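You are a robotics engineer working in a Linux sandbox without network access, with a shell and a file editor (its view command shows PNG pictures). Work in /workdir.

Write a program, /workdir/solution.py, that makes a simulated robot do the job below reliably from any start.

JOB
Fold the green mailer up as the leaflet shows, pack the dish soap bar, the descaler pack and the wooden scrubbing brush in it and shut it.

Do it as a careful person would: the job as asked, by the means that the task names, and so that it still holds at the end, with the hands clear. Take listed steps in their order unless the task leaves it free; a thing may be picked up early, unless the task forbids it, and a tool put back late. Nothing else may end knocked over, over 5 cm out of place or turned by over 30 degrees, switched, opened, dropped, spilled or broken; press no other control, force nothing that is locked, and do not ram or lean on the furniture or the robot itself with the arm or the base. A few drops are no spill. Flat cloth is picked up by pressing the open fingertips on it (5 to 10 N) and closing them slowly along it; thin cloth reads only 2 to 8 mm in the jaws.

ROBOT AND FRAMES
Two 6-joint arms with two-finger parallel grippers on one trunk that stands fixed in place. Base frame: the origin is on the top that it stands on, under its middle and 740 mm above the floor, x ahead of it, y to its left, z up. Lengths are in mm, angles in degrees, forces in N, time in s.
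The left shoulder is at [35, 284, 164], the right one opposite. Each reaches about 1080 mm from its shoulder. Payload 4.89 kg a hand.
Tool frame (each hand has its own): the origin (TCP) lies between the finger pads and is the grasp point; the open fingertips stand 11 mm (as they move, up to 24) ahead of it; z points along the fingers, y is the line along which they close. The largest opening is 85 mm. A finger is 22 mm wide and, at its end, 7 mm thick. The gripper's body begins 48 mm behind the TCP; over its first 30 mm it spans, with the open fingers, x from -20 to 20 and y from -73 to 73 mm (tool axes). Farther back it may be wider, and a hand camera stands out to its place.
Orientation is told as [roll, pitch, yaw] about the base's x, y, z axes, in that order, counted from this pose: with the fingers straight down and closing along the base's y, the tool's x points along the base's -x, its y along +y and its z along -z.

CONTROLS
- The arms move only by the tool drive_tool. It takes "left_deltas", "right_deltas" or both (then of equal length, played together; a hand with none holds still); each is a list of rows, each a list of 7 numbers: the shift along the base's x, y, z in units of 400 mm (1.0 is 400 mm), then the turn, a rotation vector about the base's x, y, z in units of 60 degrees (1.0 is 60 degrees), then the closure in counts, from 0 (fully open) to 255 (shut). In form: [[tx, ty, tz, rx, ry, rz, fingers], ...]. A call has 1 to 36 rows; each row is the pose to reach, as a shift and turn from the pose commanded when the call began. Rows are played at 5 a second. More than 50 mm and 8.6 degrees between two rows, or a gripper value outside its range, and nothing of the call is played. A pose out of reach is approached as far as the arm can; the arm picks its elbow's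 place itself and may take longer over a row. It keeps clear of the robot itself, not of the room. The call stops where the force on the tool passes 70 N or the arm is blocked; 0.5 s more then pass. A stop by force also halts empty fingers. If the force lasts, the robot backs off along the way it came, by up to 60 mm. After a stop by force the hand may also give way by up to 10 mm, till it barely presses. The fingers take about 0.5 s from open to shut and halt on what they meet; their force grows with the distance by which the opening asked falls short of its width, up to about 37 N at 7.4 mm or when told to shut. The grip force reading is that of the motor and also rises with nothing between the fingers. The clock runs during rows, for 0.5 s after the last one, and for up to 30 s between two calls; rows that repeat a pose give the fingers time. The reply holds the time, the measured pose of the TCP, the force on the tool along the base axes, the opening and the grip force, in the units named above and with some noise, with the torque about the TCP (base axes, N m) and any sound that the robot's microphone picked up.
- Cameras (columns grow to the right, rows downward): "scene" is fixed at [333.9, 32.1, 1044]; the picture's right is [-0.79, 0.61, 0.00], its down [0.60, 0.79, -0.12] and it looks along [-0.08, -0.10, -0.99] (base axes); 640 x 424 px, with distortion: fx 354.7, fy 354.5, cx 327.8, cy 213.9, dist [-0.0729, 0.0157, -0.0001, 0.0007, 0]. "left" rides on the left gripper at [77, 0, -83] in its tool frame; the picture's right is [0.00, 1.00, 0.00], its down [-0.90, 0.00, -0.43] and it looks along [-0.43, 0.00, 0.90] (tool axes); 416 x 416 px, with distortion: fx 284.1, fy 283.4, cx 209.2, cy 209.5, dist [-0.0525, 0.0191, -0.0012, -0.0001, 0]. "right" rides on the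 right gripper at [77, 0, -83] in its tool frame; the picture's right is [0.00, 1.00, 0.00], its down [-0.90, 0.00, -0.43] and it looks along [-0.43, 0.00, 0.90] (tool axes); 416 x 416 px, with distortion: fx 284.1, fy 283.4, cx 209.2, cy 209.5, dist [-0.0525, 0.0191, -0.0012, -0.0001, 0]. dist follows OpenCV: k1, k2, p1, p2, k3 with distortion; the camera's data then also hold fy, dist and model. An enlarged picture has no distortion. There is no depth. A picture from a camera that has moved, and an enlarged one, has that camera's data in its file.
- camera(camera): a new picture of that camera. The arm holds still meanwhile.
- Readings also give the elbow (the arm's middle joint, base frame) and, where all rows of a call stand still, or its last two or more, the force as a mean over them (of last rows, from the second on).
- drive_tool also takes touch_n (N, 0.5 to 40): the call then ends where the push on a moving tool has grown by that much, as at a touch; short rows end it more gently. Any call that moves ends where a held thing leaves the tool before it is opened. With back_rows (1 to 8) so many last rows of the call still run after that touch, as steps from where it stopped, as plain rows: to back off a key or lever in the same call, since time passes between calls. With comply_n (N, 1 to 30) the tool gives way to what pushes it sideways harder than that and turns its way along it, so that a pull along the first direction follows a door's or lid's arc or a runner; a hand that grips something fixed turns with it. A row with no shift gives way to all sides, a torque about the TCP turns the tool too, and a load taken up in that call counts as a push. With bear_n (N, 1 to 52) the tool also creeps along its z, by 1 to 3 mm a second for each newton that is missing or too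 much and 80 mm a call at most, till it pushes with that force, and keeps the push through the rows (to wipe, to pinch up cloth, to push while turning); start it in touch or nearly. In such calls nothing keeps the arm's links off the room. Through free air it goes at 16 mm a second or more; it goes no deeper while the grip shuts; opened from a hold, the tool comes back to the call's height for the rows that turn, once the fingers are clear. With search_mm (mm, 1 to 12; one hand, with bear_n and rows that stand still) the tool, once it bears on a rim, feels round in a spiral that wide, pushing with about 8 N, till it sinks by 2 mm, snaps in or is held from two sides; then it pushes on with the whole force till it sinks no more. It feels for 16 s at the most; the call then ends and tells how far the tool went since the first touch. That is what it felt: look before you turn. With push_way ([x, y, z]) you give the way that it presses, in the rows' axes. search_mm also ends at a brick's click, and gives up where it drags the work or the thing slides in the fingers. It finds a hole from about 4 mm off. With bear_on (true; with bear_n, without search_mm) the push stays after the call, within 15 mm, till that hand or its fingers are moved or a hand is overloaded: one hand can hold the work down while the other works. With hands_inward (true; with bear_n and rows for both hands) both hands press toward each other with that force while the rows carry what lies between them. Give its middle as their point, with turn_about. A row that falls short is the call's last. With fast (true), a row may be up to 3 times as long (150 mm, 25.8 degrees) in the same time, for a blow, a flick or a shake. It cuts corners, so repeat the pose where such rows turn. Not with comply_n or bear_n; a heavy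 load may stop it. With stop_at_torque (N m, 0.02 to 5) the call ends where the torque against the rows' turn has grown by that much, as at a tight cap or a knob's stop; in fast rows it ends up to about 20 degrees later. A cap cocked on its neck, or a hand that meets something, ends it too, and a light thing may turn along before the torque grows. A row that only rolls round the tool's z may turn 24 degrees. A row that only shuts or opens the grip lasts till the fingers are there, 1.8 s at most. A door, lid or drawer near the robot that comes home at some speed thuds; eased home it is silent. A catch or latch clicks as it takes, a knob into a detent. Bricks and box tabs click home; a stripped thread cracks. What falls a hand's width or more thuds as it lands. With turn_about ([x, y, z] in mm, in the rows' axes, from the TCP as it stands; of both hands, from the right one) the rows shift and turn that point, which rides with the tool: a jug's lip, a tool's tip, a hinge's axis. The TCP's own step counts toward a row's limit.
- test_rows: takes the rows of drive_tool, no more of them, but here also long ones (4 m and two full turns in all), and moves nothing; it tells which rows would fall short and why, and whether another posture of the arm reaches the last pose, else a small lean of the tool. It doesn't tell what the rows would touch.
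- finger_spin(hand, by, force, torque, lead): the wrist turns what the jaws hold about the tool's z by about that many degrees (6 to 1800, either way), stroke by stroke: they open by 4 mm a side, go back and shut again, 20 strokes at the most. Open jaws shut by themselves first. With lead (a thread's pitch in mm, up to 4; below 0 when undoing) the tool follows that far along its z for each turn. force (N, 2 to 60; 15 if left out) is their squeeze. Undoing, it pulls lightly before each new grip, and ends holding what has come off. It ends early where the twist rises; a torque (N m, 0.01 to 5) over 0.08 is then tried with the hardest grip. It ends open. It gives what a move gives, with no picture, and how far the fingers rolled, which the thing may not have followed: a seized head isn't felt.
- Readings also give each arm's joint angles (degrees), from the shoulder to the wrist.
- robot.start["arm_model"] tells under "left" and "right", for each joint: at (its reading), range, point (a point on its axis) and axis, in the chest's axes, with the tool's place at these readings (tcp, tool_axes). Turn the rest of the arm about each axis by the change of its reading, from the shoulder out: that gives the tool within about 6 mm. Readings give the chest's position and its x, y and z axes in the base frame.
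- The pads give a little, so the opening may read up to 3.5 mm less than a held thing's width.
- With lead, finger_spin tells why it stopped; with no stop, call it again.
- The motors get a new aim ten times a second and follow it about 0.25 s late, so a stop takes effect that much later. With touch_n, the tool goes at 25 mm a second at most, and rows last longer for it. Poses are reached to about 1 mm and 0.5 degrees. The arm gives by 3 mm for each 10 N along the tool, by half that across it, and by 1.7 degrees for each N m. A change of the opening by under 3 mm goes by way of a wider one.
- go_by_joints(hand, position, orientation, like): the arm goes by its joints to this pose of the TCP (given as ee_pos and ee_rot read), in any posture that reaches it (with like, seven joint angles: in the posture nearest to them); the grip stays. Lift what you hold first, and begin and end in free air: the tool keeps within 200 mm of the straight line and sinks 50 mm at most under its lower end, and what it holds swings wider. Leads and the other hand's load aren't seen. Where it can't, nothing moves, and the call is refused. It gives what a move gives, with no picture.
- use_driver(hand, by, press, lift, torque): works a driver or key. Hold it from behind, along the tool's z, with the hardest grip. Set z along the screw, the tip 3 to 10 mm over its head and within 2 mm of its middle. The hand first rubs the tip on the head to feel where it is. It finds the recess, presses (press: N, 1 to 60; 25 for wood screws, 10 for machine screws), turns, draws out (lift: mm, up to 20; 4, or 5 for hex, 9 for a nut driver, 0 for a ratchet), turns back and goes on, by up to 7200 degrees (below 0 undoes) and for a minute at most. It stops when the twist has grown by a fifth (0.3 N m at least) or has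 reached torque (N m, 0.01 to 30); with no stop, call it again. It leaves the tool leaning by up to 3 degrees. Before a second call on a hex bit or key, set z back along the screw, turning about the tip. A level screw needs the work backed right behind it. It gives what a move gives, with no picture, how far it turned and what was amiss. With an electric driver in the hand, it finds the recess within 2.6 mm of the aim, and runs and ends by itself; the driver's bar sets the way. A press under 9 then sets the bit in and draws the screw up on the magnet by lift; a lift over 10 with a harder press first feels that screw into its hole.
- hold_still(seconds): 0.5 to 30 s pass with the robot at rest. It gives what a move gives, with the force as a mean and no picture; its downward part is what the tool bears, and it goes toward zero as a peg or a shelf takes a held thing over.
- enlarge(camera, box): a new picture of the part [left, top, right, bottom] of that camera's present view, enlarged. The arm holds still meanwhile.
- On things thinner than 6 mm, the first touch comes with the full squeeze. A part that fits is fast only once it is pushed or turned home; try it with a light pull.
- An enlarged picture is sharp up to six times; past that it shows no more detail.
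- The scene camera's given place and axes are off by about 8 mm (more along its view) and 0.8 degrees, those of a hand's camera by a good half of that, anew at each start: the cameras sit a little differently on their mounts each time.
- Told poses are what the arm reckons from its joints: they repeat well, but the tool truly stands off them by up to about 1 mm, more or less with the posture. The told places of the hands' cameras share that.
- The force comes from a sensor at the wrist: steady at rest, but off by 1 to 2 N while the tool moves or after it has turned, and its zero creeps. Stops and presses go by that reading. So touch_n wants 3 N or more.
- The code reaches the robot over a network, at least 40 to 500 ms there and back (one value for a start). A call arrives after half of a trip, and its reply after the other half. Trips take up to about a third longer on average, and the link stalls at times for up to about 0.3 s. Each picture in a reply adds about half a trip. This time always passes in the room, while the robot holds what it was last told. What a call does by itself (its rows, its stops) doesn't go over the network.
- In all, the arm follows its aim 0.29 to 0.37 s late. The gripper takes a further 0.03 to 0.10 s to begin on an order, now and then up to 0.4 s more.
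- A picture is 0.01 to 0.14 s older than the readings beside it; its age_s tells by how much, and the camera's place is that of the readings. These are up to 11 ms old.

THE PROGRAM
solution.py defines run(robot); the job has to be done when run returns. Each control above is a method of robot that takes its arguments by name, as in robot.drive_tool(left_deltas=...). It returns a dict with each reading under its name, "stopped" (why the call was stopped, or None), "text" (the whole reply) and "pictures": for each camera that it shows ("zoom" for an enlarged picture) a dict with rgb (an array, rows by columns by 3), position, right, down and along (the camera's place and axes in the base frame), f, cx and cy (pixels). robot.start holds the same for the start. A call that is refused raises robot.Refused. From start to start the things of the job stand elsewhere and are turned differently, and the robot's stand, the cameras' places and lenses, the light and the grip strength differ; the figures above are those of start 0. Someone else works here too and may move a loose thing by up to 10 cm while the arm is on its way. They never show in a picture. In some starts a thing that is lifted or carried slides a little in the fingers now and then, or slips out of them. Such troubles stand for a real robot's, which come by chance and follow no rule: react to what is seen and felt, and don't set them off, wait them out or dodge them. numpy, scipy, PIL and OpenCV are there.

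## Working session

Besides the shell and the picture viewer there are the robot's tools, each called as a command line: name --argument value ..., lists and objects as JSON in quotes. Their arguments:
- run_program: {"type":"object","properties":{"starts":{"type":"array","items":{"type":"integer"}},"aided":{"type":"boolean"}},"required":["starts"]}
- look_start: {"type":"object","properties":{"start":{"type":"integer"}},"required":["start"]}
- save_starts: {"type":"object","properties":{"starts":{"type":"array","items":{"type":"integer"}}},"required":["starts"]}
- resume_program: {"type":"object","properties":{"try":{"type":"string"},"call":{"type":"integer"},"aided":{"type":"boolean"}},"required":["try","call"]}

Start 0 reads:
time: 0.0
left_ee_pos: [525.1, 196.7, 300.5]
left_ee_rot: [0.0, 0.0, 0.0]
left_contact_force: [0.0, 0.0, 0.0]
left_ft_torque: [0.0, 0.0, 0.0]
left_finger_gap: 85.2
left_grasp_force: 0.1
left_joint angles: [10.6, 1.2, 0.0, 95.6, 96.8, 90.0, 10.5]
left_elbow: [67.8, 411.1, 588.9]
right_ee_pos: [524.3, -200.5, 304.9]
right_ee_rot: [0.0, 0.0, -0.1]
right_contact_force: [0.0, 0.0, 0.0]
right_ft_torque: [0.0, 0.0, 0.0]
right_finger_gap: 85.2
right_grasp_force: 0.0
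right_joint angles: [10.2, 0.8, 0.0, 95.3, 96.1, 90.0, 10.2]
right_elbow: [64.8, -412.0, 589.1]
chest position: [-0.1, -0.1, 163.9]
chest axes: [[1.0, -0.0002, 0.0], [0.0002, 1.0, 0.0], [0.0, 0.0, 1.0]]
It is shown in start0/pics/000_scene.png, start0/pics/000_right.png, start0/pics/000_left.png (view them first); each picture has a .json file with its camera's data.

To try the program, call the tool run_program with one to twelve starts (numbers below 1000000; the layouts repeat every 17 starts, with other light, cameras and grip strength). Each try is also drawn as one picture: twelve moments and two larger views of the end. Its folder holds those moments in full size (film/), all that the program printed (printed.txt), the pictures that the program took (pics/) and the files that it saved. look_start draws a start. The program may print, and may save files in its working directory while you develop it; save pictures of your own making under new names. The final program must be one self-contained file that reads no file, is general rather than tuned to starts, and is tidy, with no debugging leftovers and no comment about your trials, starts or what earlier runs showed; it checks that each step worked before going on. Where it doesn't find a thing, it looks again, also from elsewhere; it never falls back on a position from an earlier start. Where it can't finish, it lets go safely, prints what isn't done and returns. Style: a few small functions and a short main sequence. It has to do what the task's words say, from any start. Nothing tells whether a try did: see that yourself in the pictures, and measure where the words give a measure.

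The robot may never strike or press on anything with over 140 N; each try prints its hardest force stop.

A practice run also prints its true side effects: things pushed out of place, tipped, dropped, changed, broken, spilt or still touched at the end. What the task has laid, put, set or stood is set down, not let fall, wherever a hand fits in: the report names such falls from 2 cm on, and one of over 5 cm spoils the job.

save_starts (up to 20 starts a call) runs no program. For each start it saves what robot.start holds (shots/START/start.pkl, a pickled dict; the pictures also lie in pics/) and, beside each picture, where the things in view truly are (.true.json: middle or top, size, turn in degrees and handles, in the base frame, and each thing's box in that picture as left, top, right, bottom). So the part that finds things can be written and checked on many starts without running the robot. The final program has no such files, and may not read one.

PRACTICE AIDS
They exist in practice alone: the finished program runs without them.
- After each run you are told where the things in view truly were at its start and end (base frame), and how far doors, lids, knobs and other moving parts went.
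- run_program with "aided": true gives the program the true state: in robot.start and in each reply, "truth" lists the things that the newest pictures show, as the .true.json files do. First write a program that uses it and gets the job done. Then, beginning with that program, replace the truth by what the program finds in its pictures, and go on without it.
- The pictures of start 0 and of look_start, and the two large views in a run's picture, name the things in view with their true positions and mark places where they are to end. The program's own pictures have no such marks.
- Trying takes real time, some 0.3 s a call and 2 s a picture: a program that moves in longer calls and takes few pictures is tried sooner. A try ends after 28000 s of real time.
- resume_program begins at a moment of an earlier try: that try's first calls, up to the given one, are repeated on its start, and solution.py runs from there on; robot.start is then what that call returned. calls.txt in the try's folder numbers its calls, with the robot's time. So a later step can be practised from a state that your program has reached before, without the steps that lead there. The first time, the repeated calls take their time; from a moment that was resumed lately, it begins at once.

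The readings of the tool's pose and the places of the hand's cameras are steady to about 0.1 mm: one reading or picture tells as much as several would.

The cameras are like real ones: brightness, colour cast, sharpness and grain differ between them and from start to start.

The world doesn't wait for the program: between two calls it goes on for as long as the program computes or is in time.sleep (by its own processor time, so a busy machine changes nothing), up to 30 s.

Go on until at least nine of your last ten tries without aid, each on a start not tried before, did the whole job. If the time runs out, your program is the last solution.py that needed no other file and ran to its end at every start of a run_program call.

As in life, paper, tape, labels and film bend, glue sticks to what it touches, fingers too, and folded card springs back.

```bash
cd /workdir; ls -laR . | head -50; cat start0/pics/*.json
```

```text
.:
total 16
drwxr-xr-x  4 agent agent 4096 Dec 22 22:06 .
drwxr-xr-x 22 root  root  4096 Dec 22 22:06 ..
drwxr-xr-x  2 agent agent 4096 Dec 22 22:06 pics
drwxr-xr-x  3 agent agent 4096 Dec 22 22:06 start0

./pics:
total 8
drwxr-xr-x 2 agent agent 4096 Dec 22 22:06 .
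drwxr-xr-x 4 agent agent 4096 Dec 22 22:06 ..

./start0:
total 12
drwxr-xr-x 3 agent agent 4096 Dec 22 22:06 .
drwxr-xr-x 4 agent agent 4096 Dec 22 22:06 ..
drwxr-xr-x 2 agent agent 4096 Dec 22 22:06 pics

./start0/pics:
total 824
drwxr-xr-x 2 agent agent   4096 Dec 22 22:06 .
drwxr-xr-x 3 agent agent   4096 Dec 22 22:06 ..
-rw-r--r-- 1 agent agent    273 Jan  1  1970 000_left.json
-rw-r--r-- 1 agent agent 196046 Jan  1  1970 000_left.png
-rw-r--r-- 1 agent agent    270 Jan  1  1970 000_right.json
-rw-r--r-- 1 agent agent 182331 Jan  1  1970 000_right.png
-rw-r--r-- 1 agent agent    274 Jan  1  1970 000_scene.json
-rw-r--r-- 1 agent agent 439036 Jan  1  1970 000_scene.png
{"position": [448.8, 197.4, 382.7], "right": [0.0017, 1.0, -0.0019], "down": [0.9026, -0.0008, 0.4307], "along": [0.4307, -0.0025, -0.9026], "f": 284.1, "cx": 209.2, "cy": 209.5, "fy": 283.4, "dist": [-0.0525, 0.0191, -0.0012, -0.0001, 0], "model": "radial", "age_s": 0.12}{"position": [448.1, -200.5, 388.6], "right": [0.0016, 1.0, -0.001], "down": [0.9028, -0.0011, 0.43], "along": [0.43, -0.0016, -0.9028], "f": 284.1, "cx": 209.2, "cy": 209.5, "fy": 283.4, "dist": [-0.0525, 0.0191, -0.0012, -0.0001, 0], "model": "radial", "age_s": 0.105}{"position": [333.9, 32.1, 1044.0], "right": [-0.7937, 0.6082, 0.0], "down": [0.6035, 0.7876, -0.1244], "along": [-0.0757, -0.0987, -0.9922], "f": 354.7, "cx": 327.8, "cy": 213.9, "fy": 354.5, "dist": [-0.0729, 0.0157, -0.0001, 0.0007, 0], "model": "radial", "age_s": 0.122}
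```

View /workdir/start0/pics/000_scene.png

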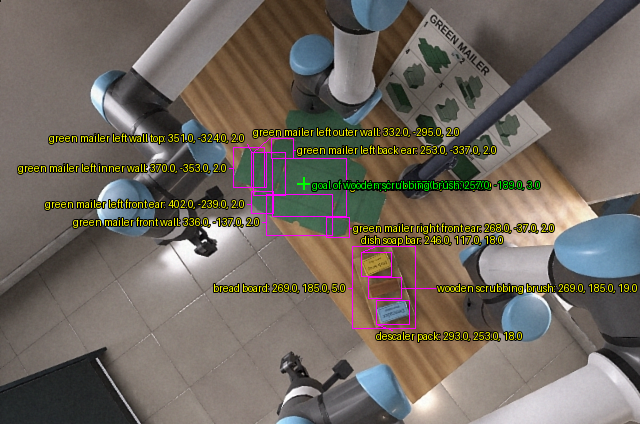

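View /workdir/start0/pics/000_right.png

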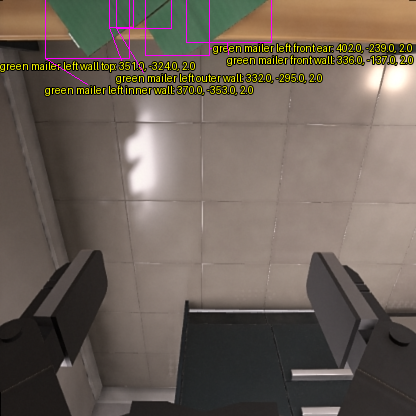

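View /workdir/start0/pics/000_left.png

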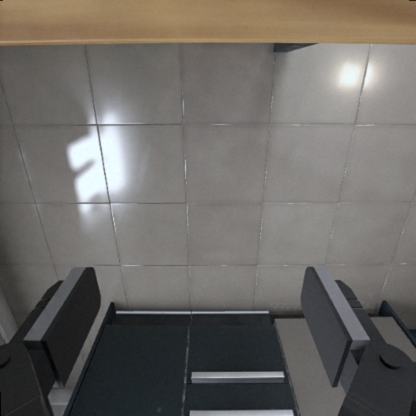

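save_starts --starts '[0,1,2,3,4,5,6,7,8,9,10,11,12,13,14,15,16]'

```text
shots/0: start.pkl, pics/000_scene.true.json, pics/000_right.true.json, pics/000_left.true.json
shots/1: start.pkl, pics/000_scene.true.json, pics/000_right.true.json, pics/000_left.true.json
shots/2: start.pkl, pics/000_scene.true.json, pics/000_right.true.json, pics/000_left.true.json
shots/3: start.pkl, pics/000_scene.true.json, pics/000_right.true.json, pics/000_left.true.json
shots/4: start.pkl, pics/000_scene.true.json, pics/000_right.true.json, pics/000_left.true.json
shots/5: start.pkl, pics/000_scene.true.json, pics/000_right.true.json, pics/000_left.true.json
shots/6: start.pkl, pics/000_scene.true.json, pics/000_right.true.json, pics/000_left.true.json
shots/7: start.pkl, pics/000_scene.true.json, pics/000_right.true.json, pics/000_left.true.json
shots/8: start.pkl, pics/000_scene.true.json, pics/000_right.true.json, pics/000_left.true.json
shots/9: start.pkl, pics/000_scene.true.json, pics/000_right.true.json, pics/000_left.true.json
shots/10: start.pkl, pics/000_scene.true.json, pics/000_right.true.json, pics/000_left.true.json
shots/11: start.pkl, pics/000_scene.true.json, pics/000_right.true.json, pics/000_left.true.json
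shots/12: start.pkl, pics/000_scene.true.json, pics/000_right.true.json, pics/000_left.true.json
shots/13: start.pkl, pics/000_scene.true.json, pics/000_right.true.json, pics/000_left.true.json
shots/14: start.pkl, pics/000_scene.true.json, pics/000_right.true.json, pics/000_left.true.json
shots/15: start.pkl, pics/000_scene.true.json, pics/000_right.true.json, pics/000_left.true.json
shots/16: start.pkl, pics/000_scene.true.json, pics/000_right.true.json, pics/000_left.true.json
```

```bash
cd /workdir; nproc; free -g; python3 -V; python3 -c "import numpy, scipy, cv2, PIL; print(numpy.__version__, scipy.__version__, cv2.__version__)"; pip list 2>/dev/null
```

```text
2
               total        used        free      shared  buff/cache   available
Mem:               3           0           3           0           0           3
Swap:              0           0           0
Python 3.13.15
2.3.5 1.16.1 4.12.0
```

```bash
cd /workdir; cat shots/0/pics/000_scene.true.json; echo; python3 -c "
import pickle
s=pickle.load(open('shots/0/start.pkl','rb'))
for k,v in s.items():
    if k=='pictures':
        for c,p in v.items(): print(c,{a:(b if a!='rgb' else b.shape) for a,b in p.items()})
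    else: print(k,':',v)
"
```

```text
{"time_s": 0.0, "things": [{"name": "green mailer", "centre": [260.0, -187.0, 2.0], "size": [196.0, 118.0, 3.0], "yaw": 123.0, "tilt": 0, "foot_top_z": [0.0, 3.0], "box": [272, 158, 346, 216]}, {"name": "dish soap bar", "centre": [246.0, 117.0, 18.0], "size": [76.0, 46.0, 18.0], "yaw": -16.0, "tilt": 0, "foot_top_z": [9.0, 27.0], "box": [361, 252, 391, 276]}, {"name": "green mailer inside", "top": [257.0, -189.0, 3.0], "size": [152.0, 91.0], "yaw": 123.0}, {"name": "descaler pack", "centre": [293.0, 253.0, 18.0], "size": [84.0, 42.0, 17.0], "yaw": -21.0, "tilt": 0, "foot_top_z": [9.0, 26.0], "box": [376, 300, 409, 324]}, {"name": "wooden scrubbing brush", "centre": [269.0, 185.0, 19.0], "size": [88.0, 36.0, 19.0], "yaw": -22.0, "tilt": 0, "foot_top_z": [9.0, 28.0], "box": [368, 277, 401, 298]}, {"name": "green mailer left front ear", "centre": [402.0, -239.0, 2.0], "handles": [[410.0, -258.0, 2.0]], "moves": "turns", "axis": [-0.83, -0.55, 0.0], "pivot": [389.0, -216.0, 2.0], "now": -0.0, "shut_open": [90.0, 0.0], "box": [251, 191, 273, 213]}, {"name": "green mailer front wall", "centre": [336.0, -137.0, 2.0], "moves": "turns", "axis": [0.55, -0.83, 0.0], "pivot": [310.0, -154.0, 2.0], "now": 0.0, "shut_open": [90.0, 0.0], "box": [266, 194, 332, 235]}, {"name": "green mailer left wall top", "centre": [351.0, -324.0, 2.0], "moves": "turns", "axis": [-0.83, -0.55, 0.0], "pivot": [349.0, -321.0, 2.0], "now": 0.0, "shut_open": [90.0, 0.0], "box": [251, 152, 266, 187]}, {"name": "green mailer left outer wall", "centre": [332.0, -295.0, 2.0], "moves": "turns", "axis": [-0.83, -0.55, 0.0], "pivot": [315.0, -269.0, 2.0], "now": -0.0, "shut_open": [90.0, 0.0], "box": [253, 152, 285, 195]}, {"name": "green mailer left inner wall", "centre":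 [370.0, -353.0, 2.0], "handles": [[383.0, -372.0, 2.0]], "moves": "turns", "axis": [-0.83, -0.55, 0.0], "pivot": [353.0, -327.0, 2.0], "now": 0.0, "shut_open": [90.0, 0.0], "box": [233, 147, 264, 187]}, {"name": "bread board", "centre": [269.0, 185.0, 5.0], "size": [120.0, 210.0, 9.0], "yaw": -19.0, "tilt": 0, "foot_top_z": [0.0, 9.0], "box": [352, 246, 415, 328]}, {"name": "green mailer right front ear", "centre": [268.0, -37.0, 2.0], "handles": [[253.0, -21.0, 2.0]], "moves": "turns", "axis": [0.83, 0.55, 0.0], "pivot": [284.0, -57.0, 2.0], "now": -0.0, "shut_open": [90.0, 0.0], "box": [326, 217, 349, 237]}, {"name": "green mailer left back ear", "centre": [253.0, -337.0, 2.0], "handles": [[267.0, -352.0, 2.0]], "moves": "turns", "axis": [-0.83, -0.55, 0.0], "pivot": [237.0, -316.0, 2.0], "now": 0.0, "shut_open": [90.0, 0.0], "box": [271, 138, 293, 158]}]}
stopped : None
text : time: 0.0
left_ee_pos: [525.1, 196.7, 300.5]
left_ee_rot: [0.0, 0.0, 0.0]
left_contact_force: [0.0, 0.0, 0.0]
left_ft_torque: [0.0, 0.0, 0.0]
left_finger_gap: 85.2
left_grasp_force: 0.1
left_joint angles: [10.6, 1.2, 0.0, 95.6, 96.8, 90.0, 10.5]
left_elbow: [67.8, 411.1, 588.9]
right_ee_pos: [524.3, -200.5, 304.9]
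right_ee_rot: [0.0, 0.0, -0.1]
right_contact_force: [0.0, 0.0, 0.0]
right_ft_torque: [0.0, 0.0, 0.0]
right_finger_gap: 85.2
right_grasp_force: 0.0
right_joint angles: [10.2, 0.8, 0.0, 95.3, 96.1, 90.0, 10.2]
right_elbow: [64.8, -412.0, 589.1]
chest position: [-0.1, -0.1, 163.9]
chest axes: [[1.0, -0.0002, 0.0], [0.0002, 1.0, 0.0], [0.0, 0.0, 1.0]]
time : 0.0
left_ee_pos : [525.1, 196.7, 300.5]
left_ee_rot : [0.0, 0.0, 0.0]
left_contact_force : [0.0, 0.0, 0.0]
left_ft_torque : [0.0, 0.0, 0.0]
left_finger_gap : 85.2
left_grasp_force : 0.1
left_joint angles : [10.6, 1.2, 0.0, 95.6, 96.8, 90.0, 10.5]
left_elbow : [67.8, 411.1, 588.9]
right_ee_pos : [524.3, -200.5, 304.9]
right_ee_rot : [0.0, 0.0, -0.1]
right_contact_force : [0.0, 0.0, 0.0]
right_ft_torque : [0.0, 0.0, 0.0]
right_finger_gap : 85.2
right_grasp_force : 0.0
right_joint angles : [10.2, 0.8, 0.0, 95.3, 96.1, 90.0, 10.2]
right_elbow : [64.8, -412.0, 589.1]
chest position : [-0.1, -0.1, 163.9]
chest axes : [[1.0, -0.0002, 0.0], [0.0002, 1.0, 0.0], [0.0, 0.0, 1.0]]
scene {'position': array([ 333.9,   32.1, 1044. ]), 'right': array([-0.7937,  0.6082,  0.    ]), 'down': array([ 0.6035,  0.7876, -0.1244]), 'along': array([-0.0757, -0.0987, -0.9922]), 'f': 354.7, 'cx': 327.8, 'cy': 213.9, 'fy': 354.5, 'dist': array([-0.0729,  0.0157, -0.0001,  0.0007,  0.    ]), 'model': 'radial', 'age_s': 0.122, 'rgb': (424, 640, 3)}
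right {'position': array([ 448.1, -200.5,  388.6]), 'right': array([ 0.0016,  1.    , -0.001 ]), 'down': array([ 0.9028, -0.0011,  0.43  ]), 'along': array([ 0.43  , -0.0016, -0.9028]), 'f': 284.1, 'cx': 209.2, 'cy': 209.5, 'fy': 283.4, 'dist': array([-0.0525,  0.0191, -0.0012, -0.0001,  0.    ]), 'model': 'radial', 'age_s': 0.105, 'rgb': (416, 416, 3)}
left {'position': array([448.8, 197.4, 382.7]), 'right': array([ 0.0017,  1.    , -0.0019]), 'down': array([ 9.026e-01, -8.000e-04,  4.307e-01]), 'along': array([ 0.4307, -0.0025, -0.9026]), 'f': 284.1, 'cx': 209.2, 'cy': 209.5, 'fy': 283.4, 'dist': array([-0.0525,  0.0191, -0.0012, -0.0001,  0.    ]), 'model': 'radial', 'age_s': 0.12, 'rgb': (416, 416, 3)}
arm_model : {'left': {'at': [10.58, 1.24, 0.0, 95.58, 96.8, 89.98, 10.55], 'range': [[-170.0, 170.0], [-95.0, 112.0], [0.0, 0.0], [2.0, 164.0], [-66.0, 273.0], [-170.0, 170.0], [-175.0, 175.0]], 'point': [[60.0, 420.0, 0.0], [34.7, 284.3, 0.0], [34.7, 284.3, 0.0], [67.7, 411.4, 424.9], [450.4, 340.0, 378.4], [427.0, 215.1, 378.4], [525.3, 196.7, 278.3]], 'axis': [[0.0, 0.0, -1.0], [0.1836, 0.983, 0.0], [0.0, 0.0, 0.0], [0.1836, 0.983, 0.0], [-0.1836, -0.983, 0.0], [0.983, -0.1836, -0.0003], [0.0004, 0.0003, 1.0]], 'slides': [False, False, False, False, False, False, False], 'tcp': [525.2, 196.7, 136.3], 'tool_axes': [[-1.0, 0.0005, 0.0004], [0.0005, 1.0, -0.0003], [-0.0004, -0.0003, -1.0]]}, 'right': {'at': [10.18, 0.84, 0.0, 95.28, 96.09, 89.97, 10.22], 'range': [[-170.0, 170.0], [-95.0, 112.0], [0.0, 0.0], [2.0, 164.0], [-66.0, 273.0], [-170.0, 170.0], [-175.0, 175.0]], 'point': [[60.0, -420.0, 0.0], [35.6, -284.2, 0.0], [35.6, -284.2, 0.0], [64.9, -412.0, 425.0], [448.5, -343.1, 383.1], [426.1, -218.1, 383.1], [524.4, -200.4, 283.1]], 'axis': [[0.0, 0.0, 1.0], [-0.1768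, 0.9843, 0.0], [0.0, 0.0, 0.0], [-0.1768, 0.9843, 0.0], [0.1768, -0.9843, 0.0], [-0.9843, -0.1768, 0.0007], [-0.0008, 0.0003, -1.0]], 'slides': [False, False, False, False, False, False, False], 'tcp': [524.3, -200.3, 141.0], 'tool_axes': [[-1.0, 0.0007, 0.0008], [0.0007, 1.0, 0.0003], [-0.0008, 0.0003, -1.0]]}}
```

```bash
cd /workdir; mkdir -p dev; python3 -c "
from PIL import Image
ims=[Image.open(f'shots/{i}/pics/000_scene.png') for i in range(17)]
for k in range(2):
    W=Image.new('RGB',(640*3,424*3))
    for j,im in enumerate(ims[k*9:k*9+9]): W.paste(im,(640*(j%3),424*(j//3)))
    W.save(f'dev/all{k}.png')
"
```

```text
(no output)
```

View /workdir/dev/all0.png

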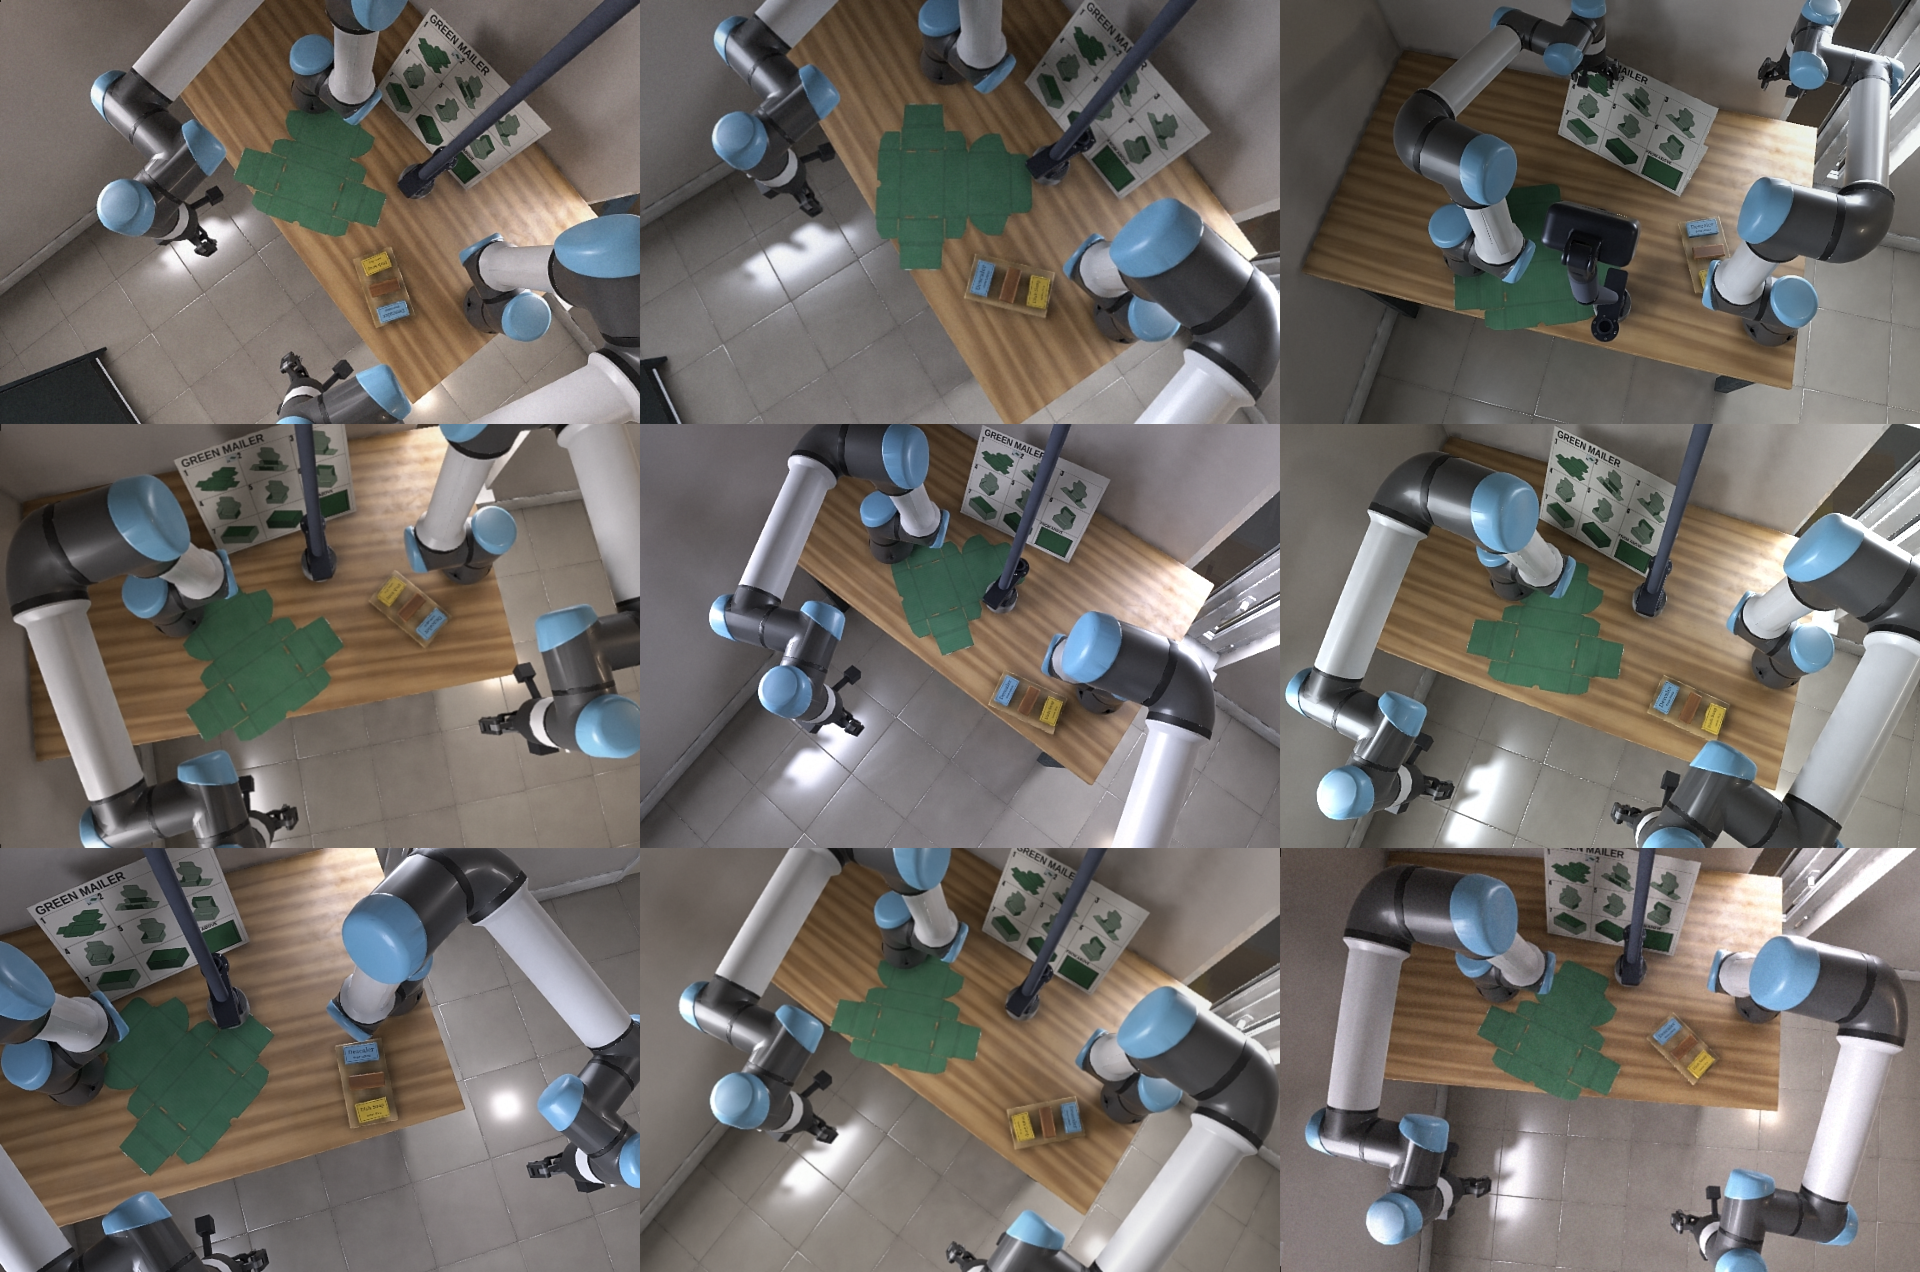

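View /workdir/dev/all1.png

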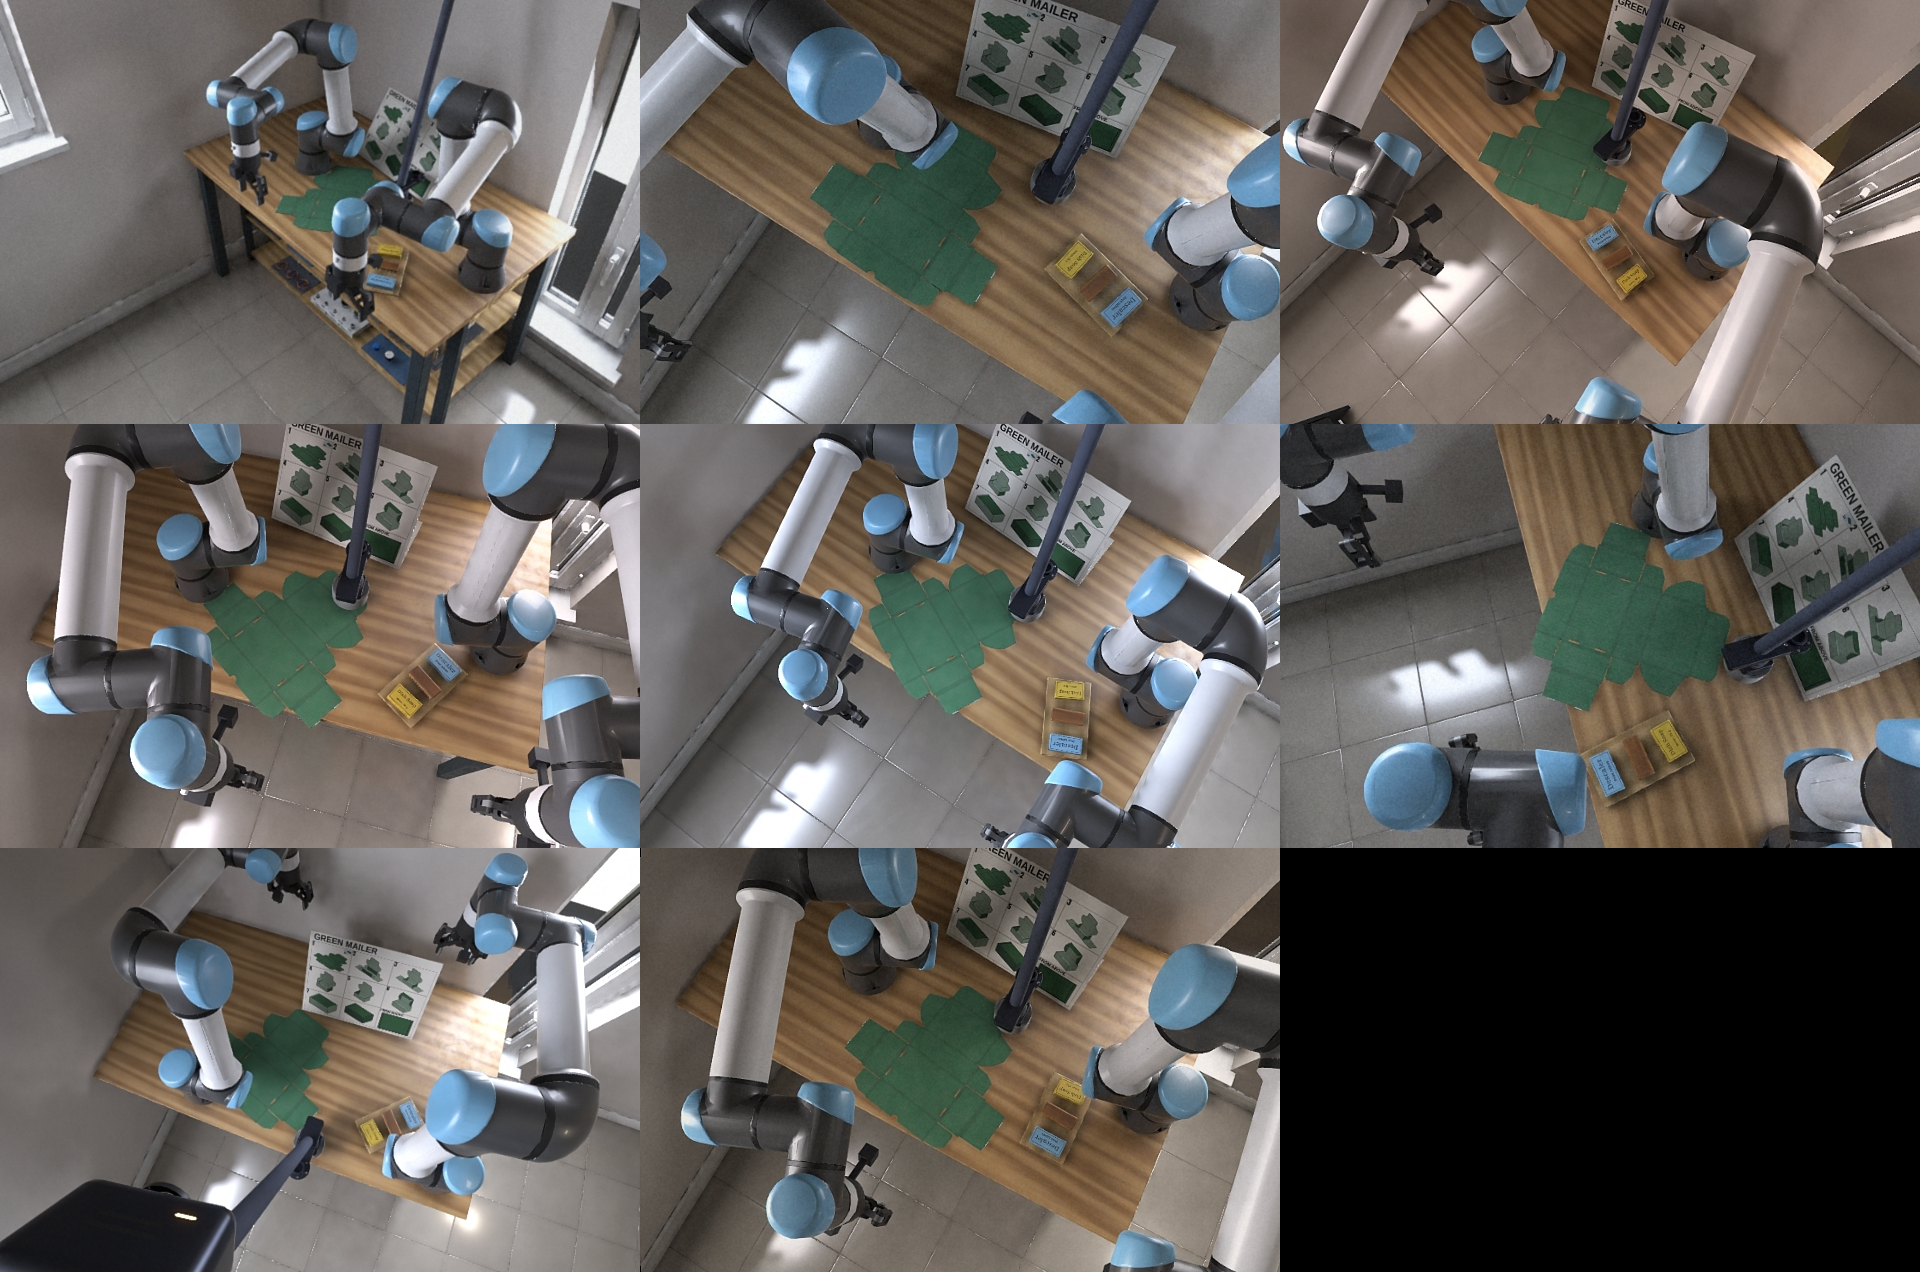

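```bash
cd /workdir; python3 -c "
import json,pickle
for i in range(17):
    s=pickle.load(open(f'shots/{i}/start.pkl','rb'))
    T={}
    for c in ['scene','left','right']:
        for t in json.load(open(f'shots/{i}/pics/000_{c}.true.json'))['things']: T[t['name']]=t
    p=s['pictures']['scene']
    print(i,'cam',p['position'],p['along'],p['f'],'L',s['left_ee_pos'],s['left_ee_rot'],'R',s['right_ee_pos'],s['chest position'], s['arm_model']['left']['point'][0], s['arm_model']['right']['point'][0], s['pictures']['left']['f'], s['pictures']['left']['position']-s['left_ee_pos'], s['pictures']['left']['along'])
    for n,t in T.items():
        if 'size' in t: print('    ',n,t.get('centre',t.get('top')),t['size'],t['yaw'])
    print('    ',[n[13:] for n,t in T.items() if 'size' not in t])
"
```

```text
0 cam [ 333.9   32.1 1044. ] [-0.0757 -0.0987 -0.9922] 354.7 L [525.1, 196.7, 300.5] [0.0, 0.0, 0.0] R [524.3, -200.5, 304.9] [-0.1, -0.1, 163.9] [60.0, 420.0, 0.0] [60.0, -420.0, 0.0] 284.1 [-76.3   0.7  82.2] [ 0.4307 -0.0025 -0.9026]
     green mailer [260.0, -187.0, 2.0] [196.0, 118.0, 3.0] 123.0
     dish soap bar [246.0, 117.0, 18.0] [76.0, 46.0, 18.0] -16.0
     green mailer inside [257.0, -189.0, 3.0] [152.0, 91.0] 123.0
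     descaler pack [293.0, 253.0, 18.0] [84.0, 42.0, 17.0] -21.0
     wooden scrubbing brush [269.0, 185.0, 19.0] [88.0, 36.0, 19.0] -22.0
     bread board [269.0, 185.0, 5.0] [120.0, 210.0, 9.0] -19.0
     ['left front ear', 'front wall', 'left wall top', 'left outer wall', 'left inner wall', 'right front ear', 'left back ear']
1 cam [ 381.3  185.6 1129.4] [-0.1153 -0.1767 -0.9775] 447.3 L [598.0, 411.5, 330.4] [0.1, 0.1, 0.0] R [530.7, -182.2, 280.6] [0.0, 0.1, 163.9] [60.0, 420.0, 0.0] [60.0, -420.0, 0.0] 284.1 [-76.1  -0.5  82.5] [ 0.4298  0.0023 -0.9029]
     green mailer [309.0, -147.0, 2.0] [196.0, 118.0, 3.0] 57.0
     dish soap bar [213.0, 258.0, 18.0] [76.0, 46.0, 18.0] -134.0
     green mailer inside [306.0, -145.0, 3.0] [152.0, 91.0] 57.0
     descaler pack [312.0, 153.0, 18.0] [84.0, 42.0, 17.0] -139.0
     wooden scrubbing brush [262.0, 206.0, 19.0] [88.0, 36.0, 19.0] -140.0
     ['right front ear', 'front wall', 'right outer wall', 'right wall top', 'right inner wall', 'left front ear', 'right back ear', 'left outer wall', 'back wall', 'left wall top']
2 cam [-315.8  -70.8 1430.9] [ 0.3721  0.0848 -0.9243] 537.1 L [531.5, 177.3, 239.3] [0.0, 0.1, 0.0] R [574.8, -314.0, 298.6] [-0.0, 0.2, 163.9] [60.0, 420.0, 0.0] [60.0, -420.0, 0.0] 284.1 [-77.3  -0.9  82.2] [ 4.304e-01 -6.000e-04 -9.026e-01]
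     green mailer [18.0, 212.0, 2.0] [196.0, 118.0, 3.0] -70.0
     dish soap bar [136.0, -255.0, 18.0] [76.0, 46.0, 18.0] -64.0
     green mailer inside [22.0, 213.0, 3.0] [152.0, 91.0] -70.0
     descaler pack [269.0, -199.0, 18.0] [84.0, 42.0, 17.0] -69.0
     wooden scrubbing brush [202.0, -227.0, 19.0] [88.0, 36.0, 19.0] -70.0
     mailer leaflet [511.0, 52.0, 133.0] [420.0, 193.0, 265.0] -107.0
     ['tuck flap', 'lid']
3 cam [ 381.5  -46.7 1072.1] [-0.1668  0.0303 -0.9855] 388.1 L [480.4, 289.9, 326.9] [0.0, 0.0, 0.0] R [583.8, -214.2, 260.0] [0.1, -0.1, 164.0] [60.0, 420.0, 0.0] [60.0, -420.0, 0.0] 284.1 [-75.7   0.1  82.3] [ 4.307e-01  6.000e-04 -9.024e-01]
     green mailer [292.0, -204.0, 2.0] [196.0, 118.0, 3.0] 115.0
     dish soap bar [118.0, 185.0, 18.0] [76.0, 46.0, 18.0] -49.0
     green mailer inside [288.0, -206.0, 3.0] [152.0, 91.0] 115.0
     descaler pack [231.0, 274.0, 18.0] [84.0, 42.0, 17.0] -54.0
     wooden scrubbing brush [174.0, 230.0, 19.0] [88.0, 36.0, 19.0] -55.0
     bread board [174.0, 230.0, 5.0] [120.0, 210.0, 9.0] -52.0
     ['left front ear', 'front wall', 'left outer wall', 'left wall top', 'left inner wall', 'right front ear', 'left back ear']
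4 cam [ 460.2  223.8 1200.4] [-0.2349 -0.179  -0.9554] 392.1 L [666.0, 442.5, 288.7] [0.0, 0.0, 0.0] R [557.6, -62.1, 320.7] [-0.0, -0.1, 163.9] [60.0, 420.0, 0.0] [60.0, -420.0, 0.0] 284.1 [-77.2   1.   82.4] [ 4.301e-01  4.000e-04 -9.028e-01]
     green mailer [96.0, -198.0, 2.0] [196.0, 118.0, 3.0] 57.0
     dish soap bar [207.0, 333.0, 18.0] [76.0, 46.0, 18.0] -165.0
     green mailer inside [92.0, -195.0, 3.0] [152.0, 91.0] 57.0
     descaler pack [237.0, 191.0, 18.0] [84.0, 42.0, 17.0] -170.0
     wooden scrubbing brush [222.0, 262.0, 19.0] [88.0, 36.0, 19.0] -171.0
     []
5 cam [ 435.7    7.6 1092.8] [-0.2414 -0.0827 -0.9669] 381.4 L [543.8, 136.2, 328.1] [-0.1, 0.0, -0.1] R [637.6, -322.5, 241.9] [-0.0, 0.2, 164.2] [60.0, 420.0, 0.0] [60.0, -420.0, 0.0] 284.1 [-77.7  -0.5  82.2] [ 0.4307 -0.0015 -0.9025]
     green mailer [240.0, -248.0, 2.0] [196.0, 118.0, 3.0] 99.0
     dish soap bar [277.0, 278.0, 18.0] [76.0, 46.0, 18.0] 177.0
     green mailer inside [236.0, -249.0, 3.0] [152.0, 91.0] 99.0
     descaler pack [263.0, 135.0, 18.0] [84.0, 42.0, 17.0] 172.0
     wooden scrubbing brush [270.0, 206.0, 19.0] [88.0, 36.0, 19.0] 171.0
     bread board [270.0, 206.0, 5.0] [120.0, 210.0, 9.0] 174.0
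     ['left front ear', 'front wall']
6 cam [ 420.7  114.3 1175.9] [-0.184   0.0557 -0.9814] 477.6 L [557.9, 561.7, 234.5] [0.0, 0.0, 0.0] R [554.7, -85.3, 290.4] [0.1, 0.0, 163.9] [60.0, 420.0, 0.0] [60.0, -420.0, 0.0] 284.1 [-77.8   0.   82.1] [ 0.4299  0.0011 -0.9029]
     green mailer [179.0, -128.0, 2.0] [196.0, 118.0, 3.0] 124.0
     dish soap bar [348.0, 272.0, 18.0] [76.0, 46.0, 18.0] 87.0
     green mailer inside [176.0, -130.0, 3.0] [152.0, 91.0] 124.0
     descaler pack [205.0, 287.0, 18.0] [84.0, 42.0, 17.0] 82.0
     wooden scrubbing brush [277.0, 280.0, 19.0] [88.0, 36.0, 19.0] 81.0
     ['left front ear', 'front wall', 'left wall top', 'left inner wall', 'left outer wall']
7 cam [ 478.5  130.7 1096.3] [-0.2077 -0.1522 -0.9663] 372.0 L [635.4, 282.2, 254.4] [0.0, 0.0, 0.0] R [604.0, -173.6, 300.7] [0.3, -0.0, 164.0] [60.0, 420.0, 0.0] [60.0, -420.0, 0.0] 284.1 [-77.6   0.4  82.4] [ 4.310e-01 -1.000e-04 -9.023e-01]
     green mailer [278.0, -245.0, 2.0] [196.0, 118.0, 3.0] 114.0
     dish soap bar [312.0, 215.0, 18.0] [76.0, 46.0, 18.0] 50.0
     green mailer inside [275.0, -246.0, 3.0] [152.0, 91.0] 114.0
     descaler pack [207.0, 314.0, 18.0] [84.0, 42.0, 17.0] 45.0
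     wooden scrubbing brush [260.0, 264.0, 19.0] [88.0, 36.0, 19.0] 44.0
     ['left front ear', 'front wall', 'right front ear', 'left outer wall']
8 cam [ 403.7  -46.3 1099.9] [-0.0981 -0.0076 -0.9951] 351.0 L [672.8, 200.6, 239.8] [0.0, 0.0, 0.0] R [621.7, -351.9, 277.8] [-0.1, 0.1, 164.1] [60.0, 420.0, 0.0] [60.0, -420.0, 0.0] 284.1 [-77.9   0.1  82.2] [ 4.321e-01  2.000e-04 -9.018e-01]
     green mailer [274.0, -239.0, 2.0] [196.0, 118.0, 3.0] 70.0
     dish soap bar [282.0, 239.0, 18.0] [76.0, 46.0, 18.0] 142.0
     green mailer inside [270.0, -237.0, 3.0] [152.0, 91.0] 70.0
     descaler pack [188.0, 131.0, 18.0] [84.0, 42.0, 17.0] 137.0
     wooden scrubbing brush [235.0, 185.0, 19.0] [88.0, 36.0, 19.0] 136.0
     ['front wall', 'right front ear', 'left front ear']
9 cam [1190.7 1015.1 1215.9] [-0.514  -0.5922 -0.6206] 537.1 L [609.4, 397.5, 250.3] [-0.1, 0.0, 0.0] R [553.3, -90.7, 280.1] [-0.1, -0.1, 163.9] [60.0, 420.0, 0.0] [60.0, -420.0, 0.0] 284.1 [-77.6   0.2  82.5] [ 4.316e-01 -7.000e-04 -9.020e-01]
     green mailer [177.0, -123.0, 2.0] [196.0, 118.0, 3.0] 128.0
     dish soap bar [208.0, 160.0, 18.0] [76.0, 46.0, 18.0] -53.0
     descaler pack [328.0, 240.0, 18.0] [84.0, 42.0, 17.0] -58.0
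     wooden scrubbing brush [268.0, 200.0, 19.0] [88.0, 36.0, 19.0] -59.0
     ['left front ear', 'front wall', 'left inner wall', 'left wall top', 'left outer wall']
10 cam [ 412.3   39.4 1138.3] [-0.2155 -0.1352 -0.9671] 500.8 L [542.7, 145.7, 330.1] [0.0, 0.0, 0.0] R [674.7, -445.1, 250.7] [-0.2, -0.1, 163.9] [60.0, 420.0, 0.0] [60.0, -420.0, 0.0] 284.1 [-75.8   0.3  82.2] [ 4.308e-01 -2.000e-04 -9.024e-01]
     green mailer [276.0, -243.0, 2.0] [196.0, 118.0, 3.0] 88.0
     dish soap bar [136.0, 128.0, 18.0] [76.0, 46.0, 18.0] -13.0
     green mailer inside [272.0, -243.0, 3.0] [152.0, 91.0] 88.0
     descaler pack [175.0, 267.0, 18.0] [84.0, 42.0, 17.0] -18.0
     wooden scrubbing brush [156.0, 198.0, 19.0] [88.0, 36.0, 19.0] -19.0
     ['left front ear', 'front wall']
11 cam [ 395.   308.8 1137.3] [-0.1922 -0.1753 -0.9656] 390.5 L [597.1, 426.2, 340.8] [0.0, 0.0, 0.0] R [556.3, -71.0, 290.0] [-0.0, -0.1, 164.1] [60.0, 420.0, 0.0] [60.0, -420.0, 0.0] 284.1 [-76.1   0.7  82.5] [ 4.292e-01 -3.000e-04 -9.033e-01]
     green mailer [180.0, -98.0, 2.0] [196.0, 118.0, 3.0] 111.0
     dish soap bar [262.0, 300.0, 18.0] [76.0, 46.0, 18.0] 171.0
     green mailer inside [176.0, -99.0, 3.0] [152.0, 91.0] 111.0
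     descaler pack [232.0, 159.0, 18.0] [84.0, 42.0, 17.0] 166.0
     wooden scrubbing brush [247.0, 230.0, 19.0] [88.0, 36.0, 19.0] 165.0
     ['left front ear', 'front wall']
12 cam [ 560.1   82.1 1043.6] [-0.3812 -0.1002 -0.919 ] 419.0 L [497.6, 373.4, 299.6] [0.0, 0.0, 0.0] R [552.7, -101.2, 289.8] [-0.0, 0.1, 164.0] [60.0, 420.0, 0.0] [60.0, -420.0, 0.0] 284.1 [-77.3   0.6  82.5] [ 4.300e-01  1.000e-04 -9.028e-01]
     green mailer [218.0, -169.0, 2.0] [196.0, 118.0, 3.0] 56.0
     dish soap bar [268.0, 202.0, 18.0] [76.0, 46.0, 18.0] 59.0
     green mailer inside [215.0, -166.0, 3.0] [152.0, 91.0] 56.0
     descaler pack [149.0, 283.0, 18.0] [84.0, 42.0, 17.0] 54.0
     wooden scrubbing brush [209.0, 243.0, 19.0] [88.0, 36.0, 19.0] 53.0
     bread board [209.0, 243.0, 5.0] [120.0, 210.0, 9.0] 56.0
     ['right front ear', 'right inner wall', 'right wall top', 'right outer wall', 'front wall']
13 cam [ 570.9  174.8 1415.5] [-0.2783 -0.1763 -0.9442] 534.3 L [576.3, 282.6, 341.8] [-0.1, -0.1, 0.0] R [534.6, -170.3, 313.6] [0.1, -0.2, 163.9] [60.0, 420.0, 0.0] [60.0, -420.0, 0.0] 284.1 [-77.2  -0.8  82.4] [ 0.4319 -0.0011 -0.9019]
     green mailer [231.0, -191.0, 2.0] [196.0, 118.0, 3.0] 62.0
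     dish soap bar [154.0, 226.0, 18.0] [76.0, 46.0, 18.0] -62.0
     green mailer inside [228.0, -189.0, 3.0] [152.0, 91.0] 62.0
     descaler pack [284.0, 288.0, 18.0] [84.0, 42.0, 17.0] -67.0
     wooden scrubbing brush [219.0, 257.0, 19.0] [88.0, 36.0, 19.0] -68.0
     ['right front ear', 'front wall', 'right wall top', 'right outer wall', 'right inner wall']
14 cam [388.2 183.9 997.4] [-0.0864 -0.2942 -0.9518] 468.2 L [546.6, 127.0, 299.8] [0.0, 0.0, 0.0] R [647.9, -318.8, 323.5] [0.2, 0.0, 164.0] [60.0, 420.0, 0.0] [60.0, -420.0, 0.0] 284.1 [-76.3  -0.5  82.2] [ 4.299e-01 -3.000e-04 -9.029e-01]
     green mailer [279.0, -209.0, 2.0] [196.0, 118.0, 3.0] 55.0
     dish soap bar [224.0, 119.0, 18.0] [76.0, 46.0, 18.0] -76.0
     green mailer inside [276.0, -207.0, 3.0] [152.0, 91.0] 55.0
     descaler pack [366.0, 145.0, 18.0] [84.0, 42.0, 17.0] -81.0
     wooden scrubbing brush [295.0, 132.0, 19.0] [88.0, 36.0, 19.0] -82.0
     bread board [295.0, 132.0, 5.0] [120.0, 210.0, 9.0] -79.0
     ['right inner wall', 'right wall top', 'right outer wall', 'right front ear', 'front wall', 'right back ear']
15 cam [ -37.6  -71.2 1060.5] [ 0.279   0.1    -0.9551] 312.7 L [681.5, 308.7, 261.4] [0.0, 0.0, 0.0] R [604.9, -225.7, 326.2] [0.1, 0.1, 164.0] [60.0, 420.0, 0.0] [60.0, -420.0, 0.0] 284.1 [-76.3  -1.1  82.1] [ 4.311e-01  5.000e-04 -9.023e-01]
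     green mailer [146.0, 243.0, 2.0] [196.0, 118.0, 3.0] -110.0
     dish soap bar [98.0, -180.0, 18.0] [76.0, 46.0, 18.0] -133.0
     green mailer inside [150.0, 242.0, 3.0] [152.0, 91.0] -110.0
     descaler pack [197.0, -285.0, 18.0] [84.0, 42.0, 17.0] -138.0
     wooden scrubbing brush [148.0, -233.0, 19.0] [88.0, 36.0, 19.0] -139.0
     mailer leaflet [551.0, -4.0, 133.0] [420.0, 193.0, 265.0] -87.0
     ['tuck flap', 'left lid wing']
16 cam [ 413.1   97.9 1091.7] [-0.2382 -0.1266 -0.9629] 427.8 L [541.1, 377.8, 247.5] [0.0, 0.0, 0.0] R [556.7, -65.7, 294.9] [0.1, -0.1, 164.0] [60.0, 420.0, 0.0] [60.0, -420.0, 0.0] 284.1 [-77.2   1.   82.3] [ 4.316e-01  4.000e-04 -9.021e-01]
     green mailer [273.0, -128.0, 2.0] [196.0, 118.0, 3.0] 81.0
     dish soap bar [120.0, 227.0, 18.0] [76.0, 46.0, 18.0] -86.0
     green mailer inside [269.0, -127.0, 3.0] [152.0, 91.0] 81.0
     descaler pack [264.0, 228.0, 18.0] [84.0, 42.0, 17.0] -91.0
     wooden scrubbing brush [192.0, 227.0, 19.0] [88.0, 36.0, 19.0] -92.0
     ['right front ear', 'front wall', 'right outer wall', 'right wall top', 'right inner wall', 'left front ear']
```

```bash
cd /workdir; cat > solution.py <<'E'
import numpy as np
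from PIL import Image
def run(robot):
    boxes=[[295,75,450,195],[300,85,355,125],[345,92,400,132],[388,100,443,140],[298,113,353,153],[342,120,397,160],[384,127,439,167],[297,137,352,177],[338,143,393,183],[378,150,433,190]]
    for i,b in enumerate(boxes):
        r=robot.enlarge(camera='scene',box=b)
        print(r['text'], r['pictures']['zoom']['rgb'].shape, {k:v for k,v in r['pictures']['zoom'].items() if k!='rgb'})
    print(dir(robot))
E
```

```text
(no output)
```

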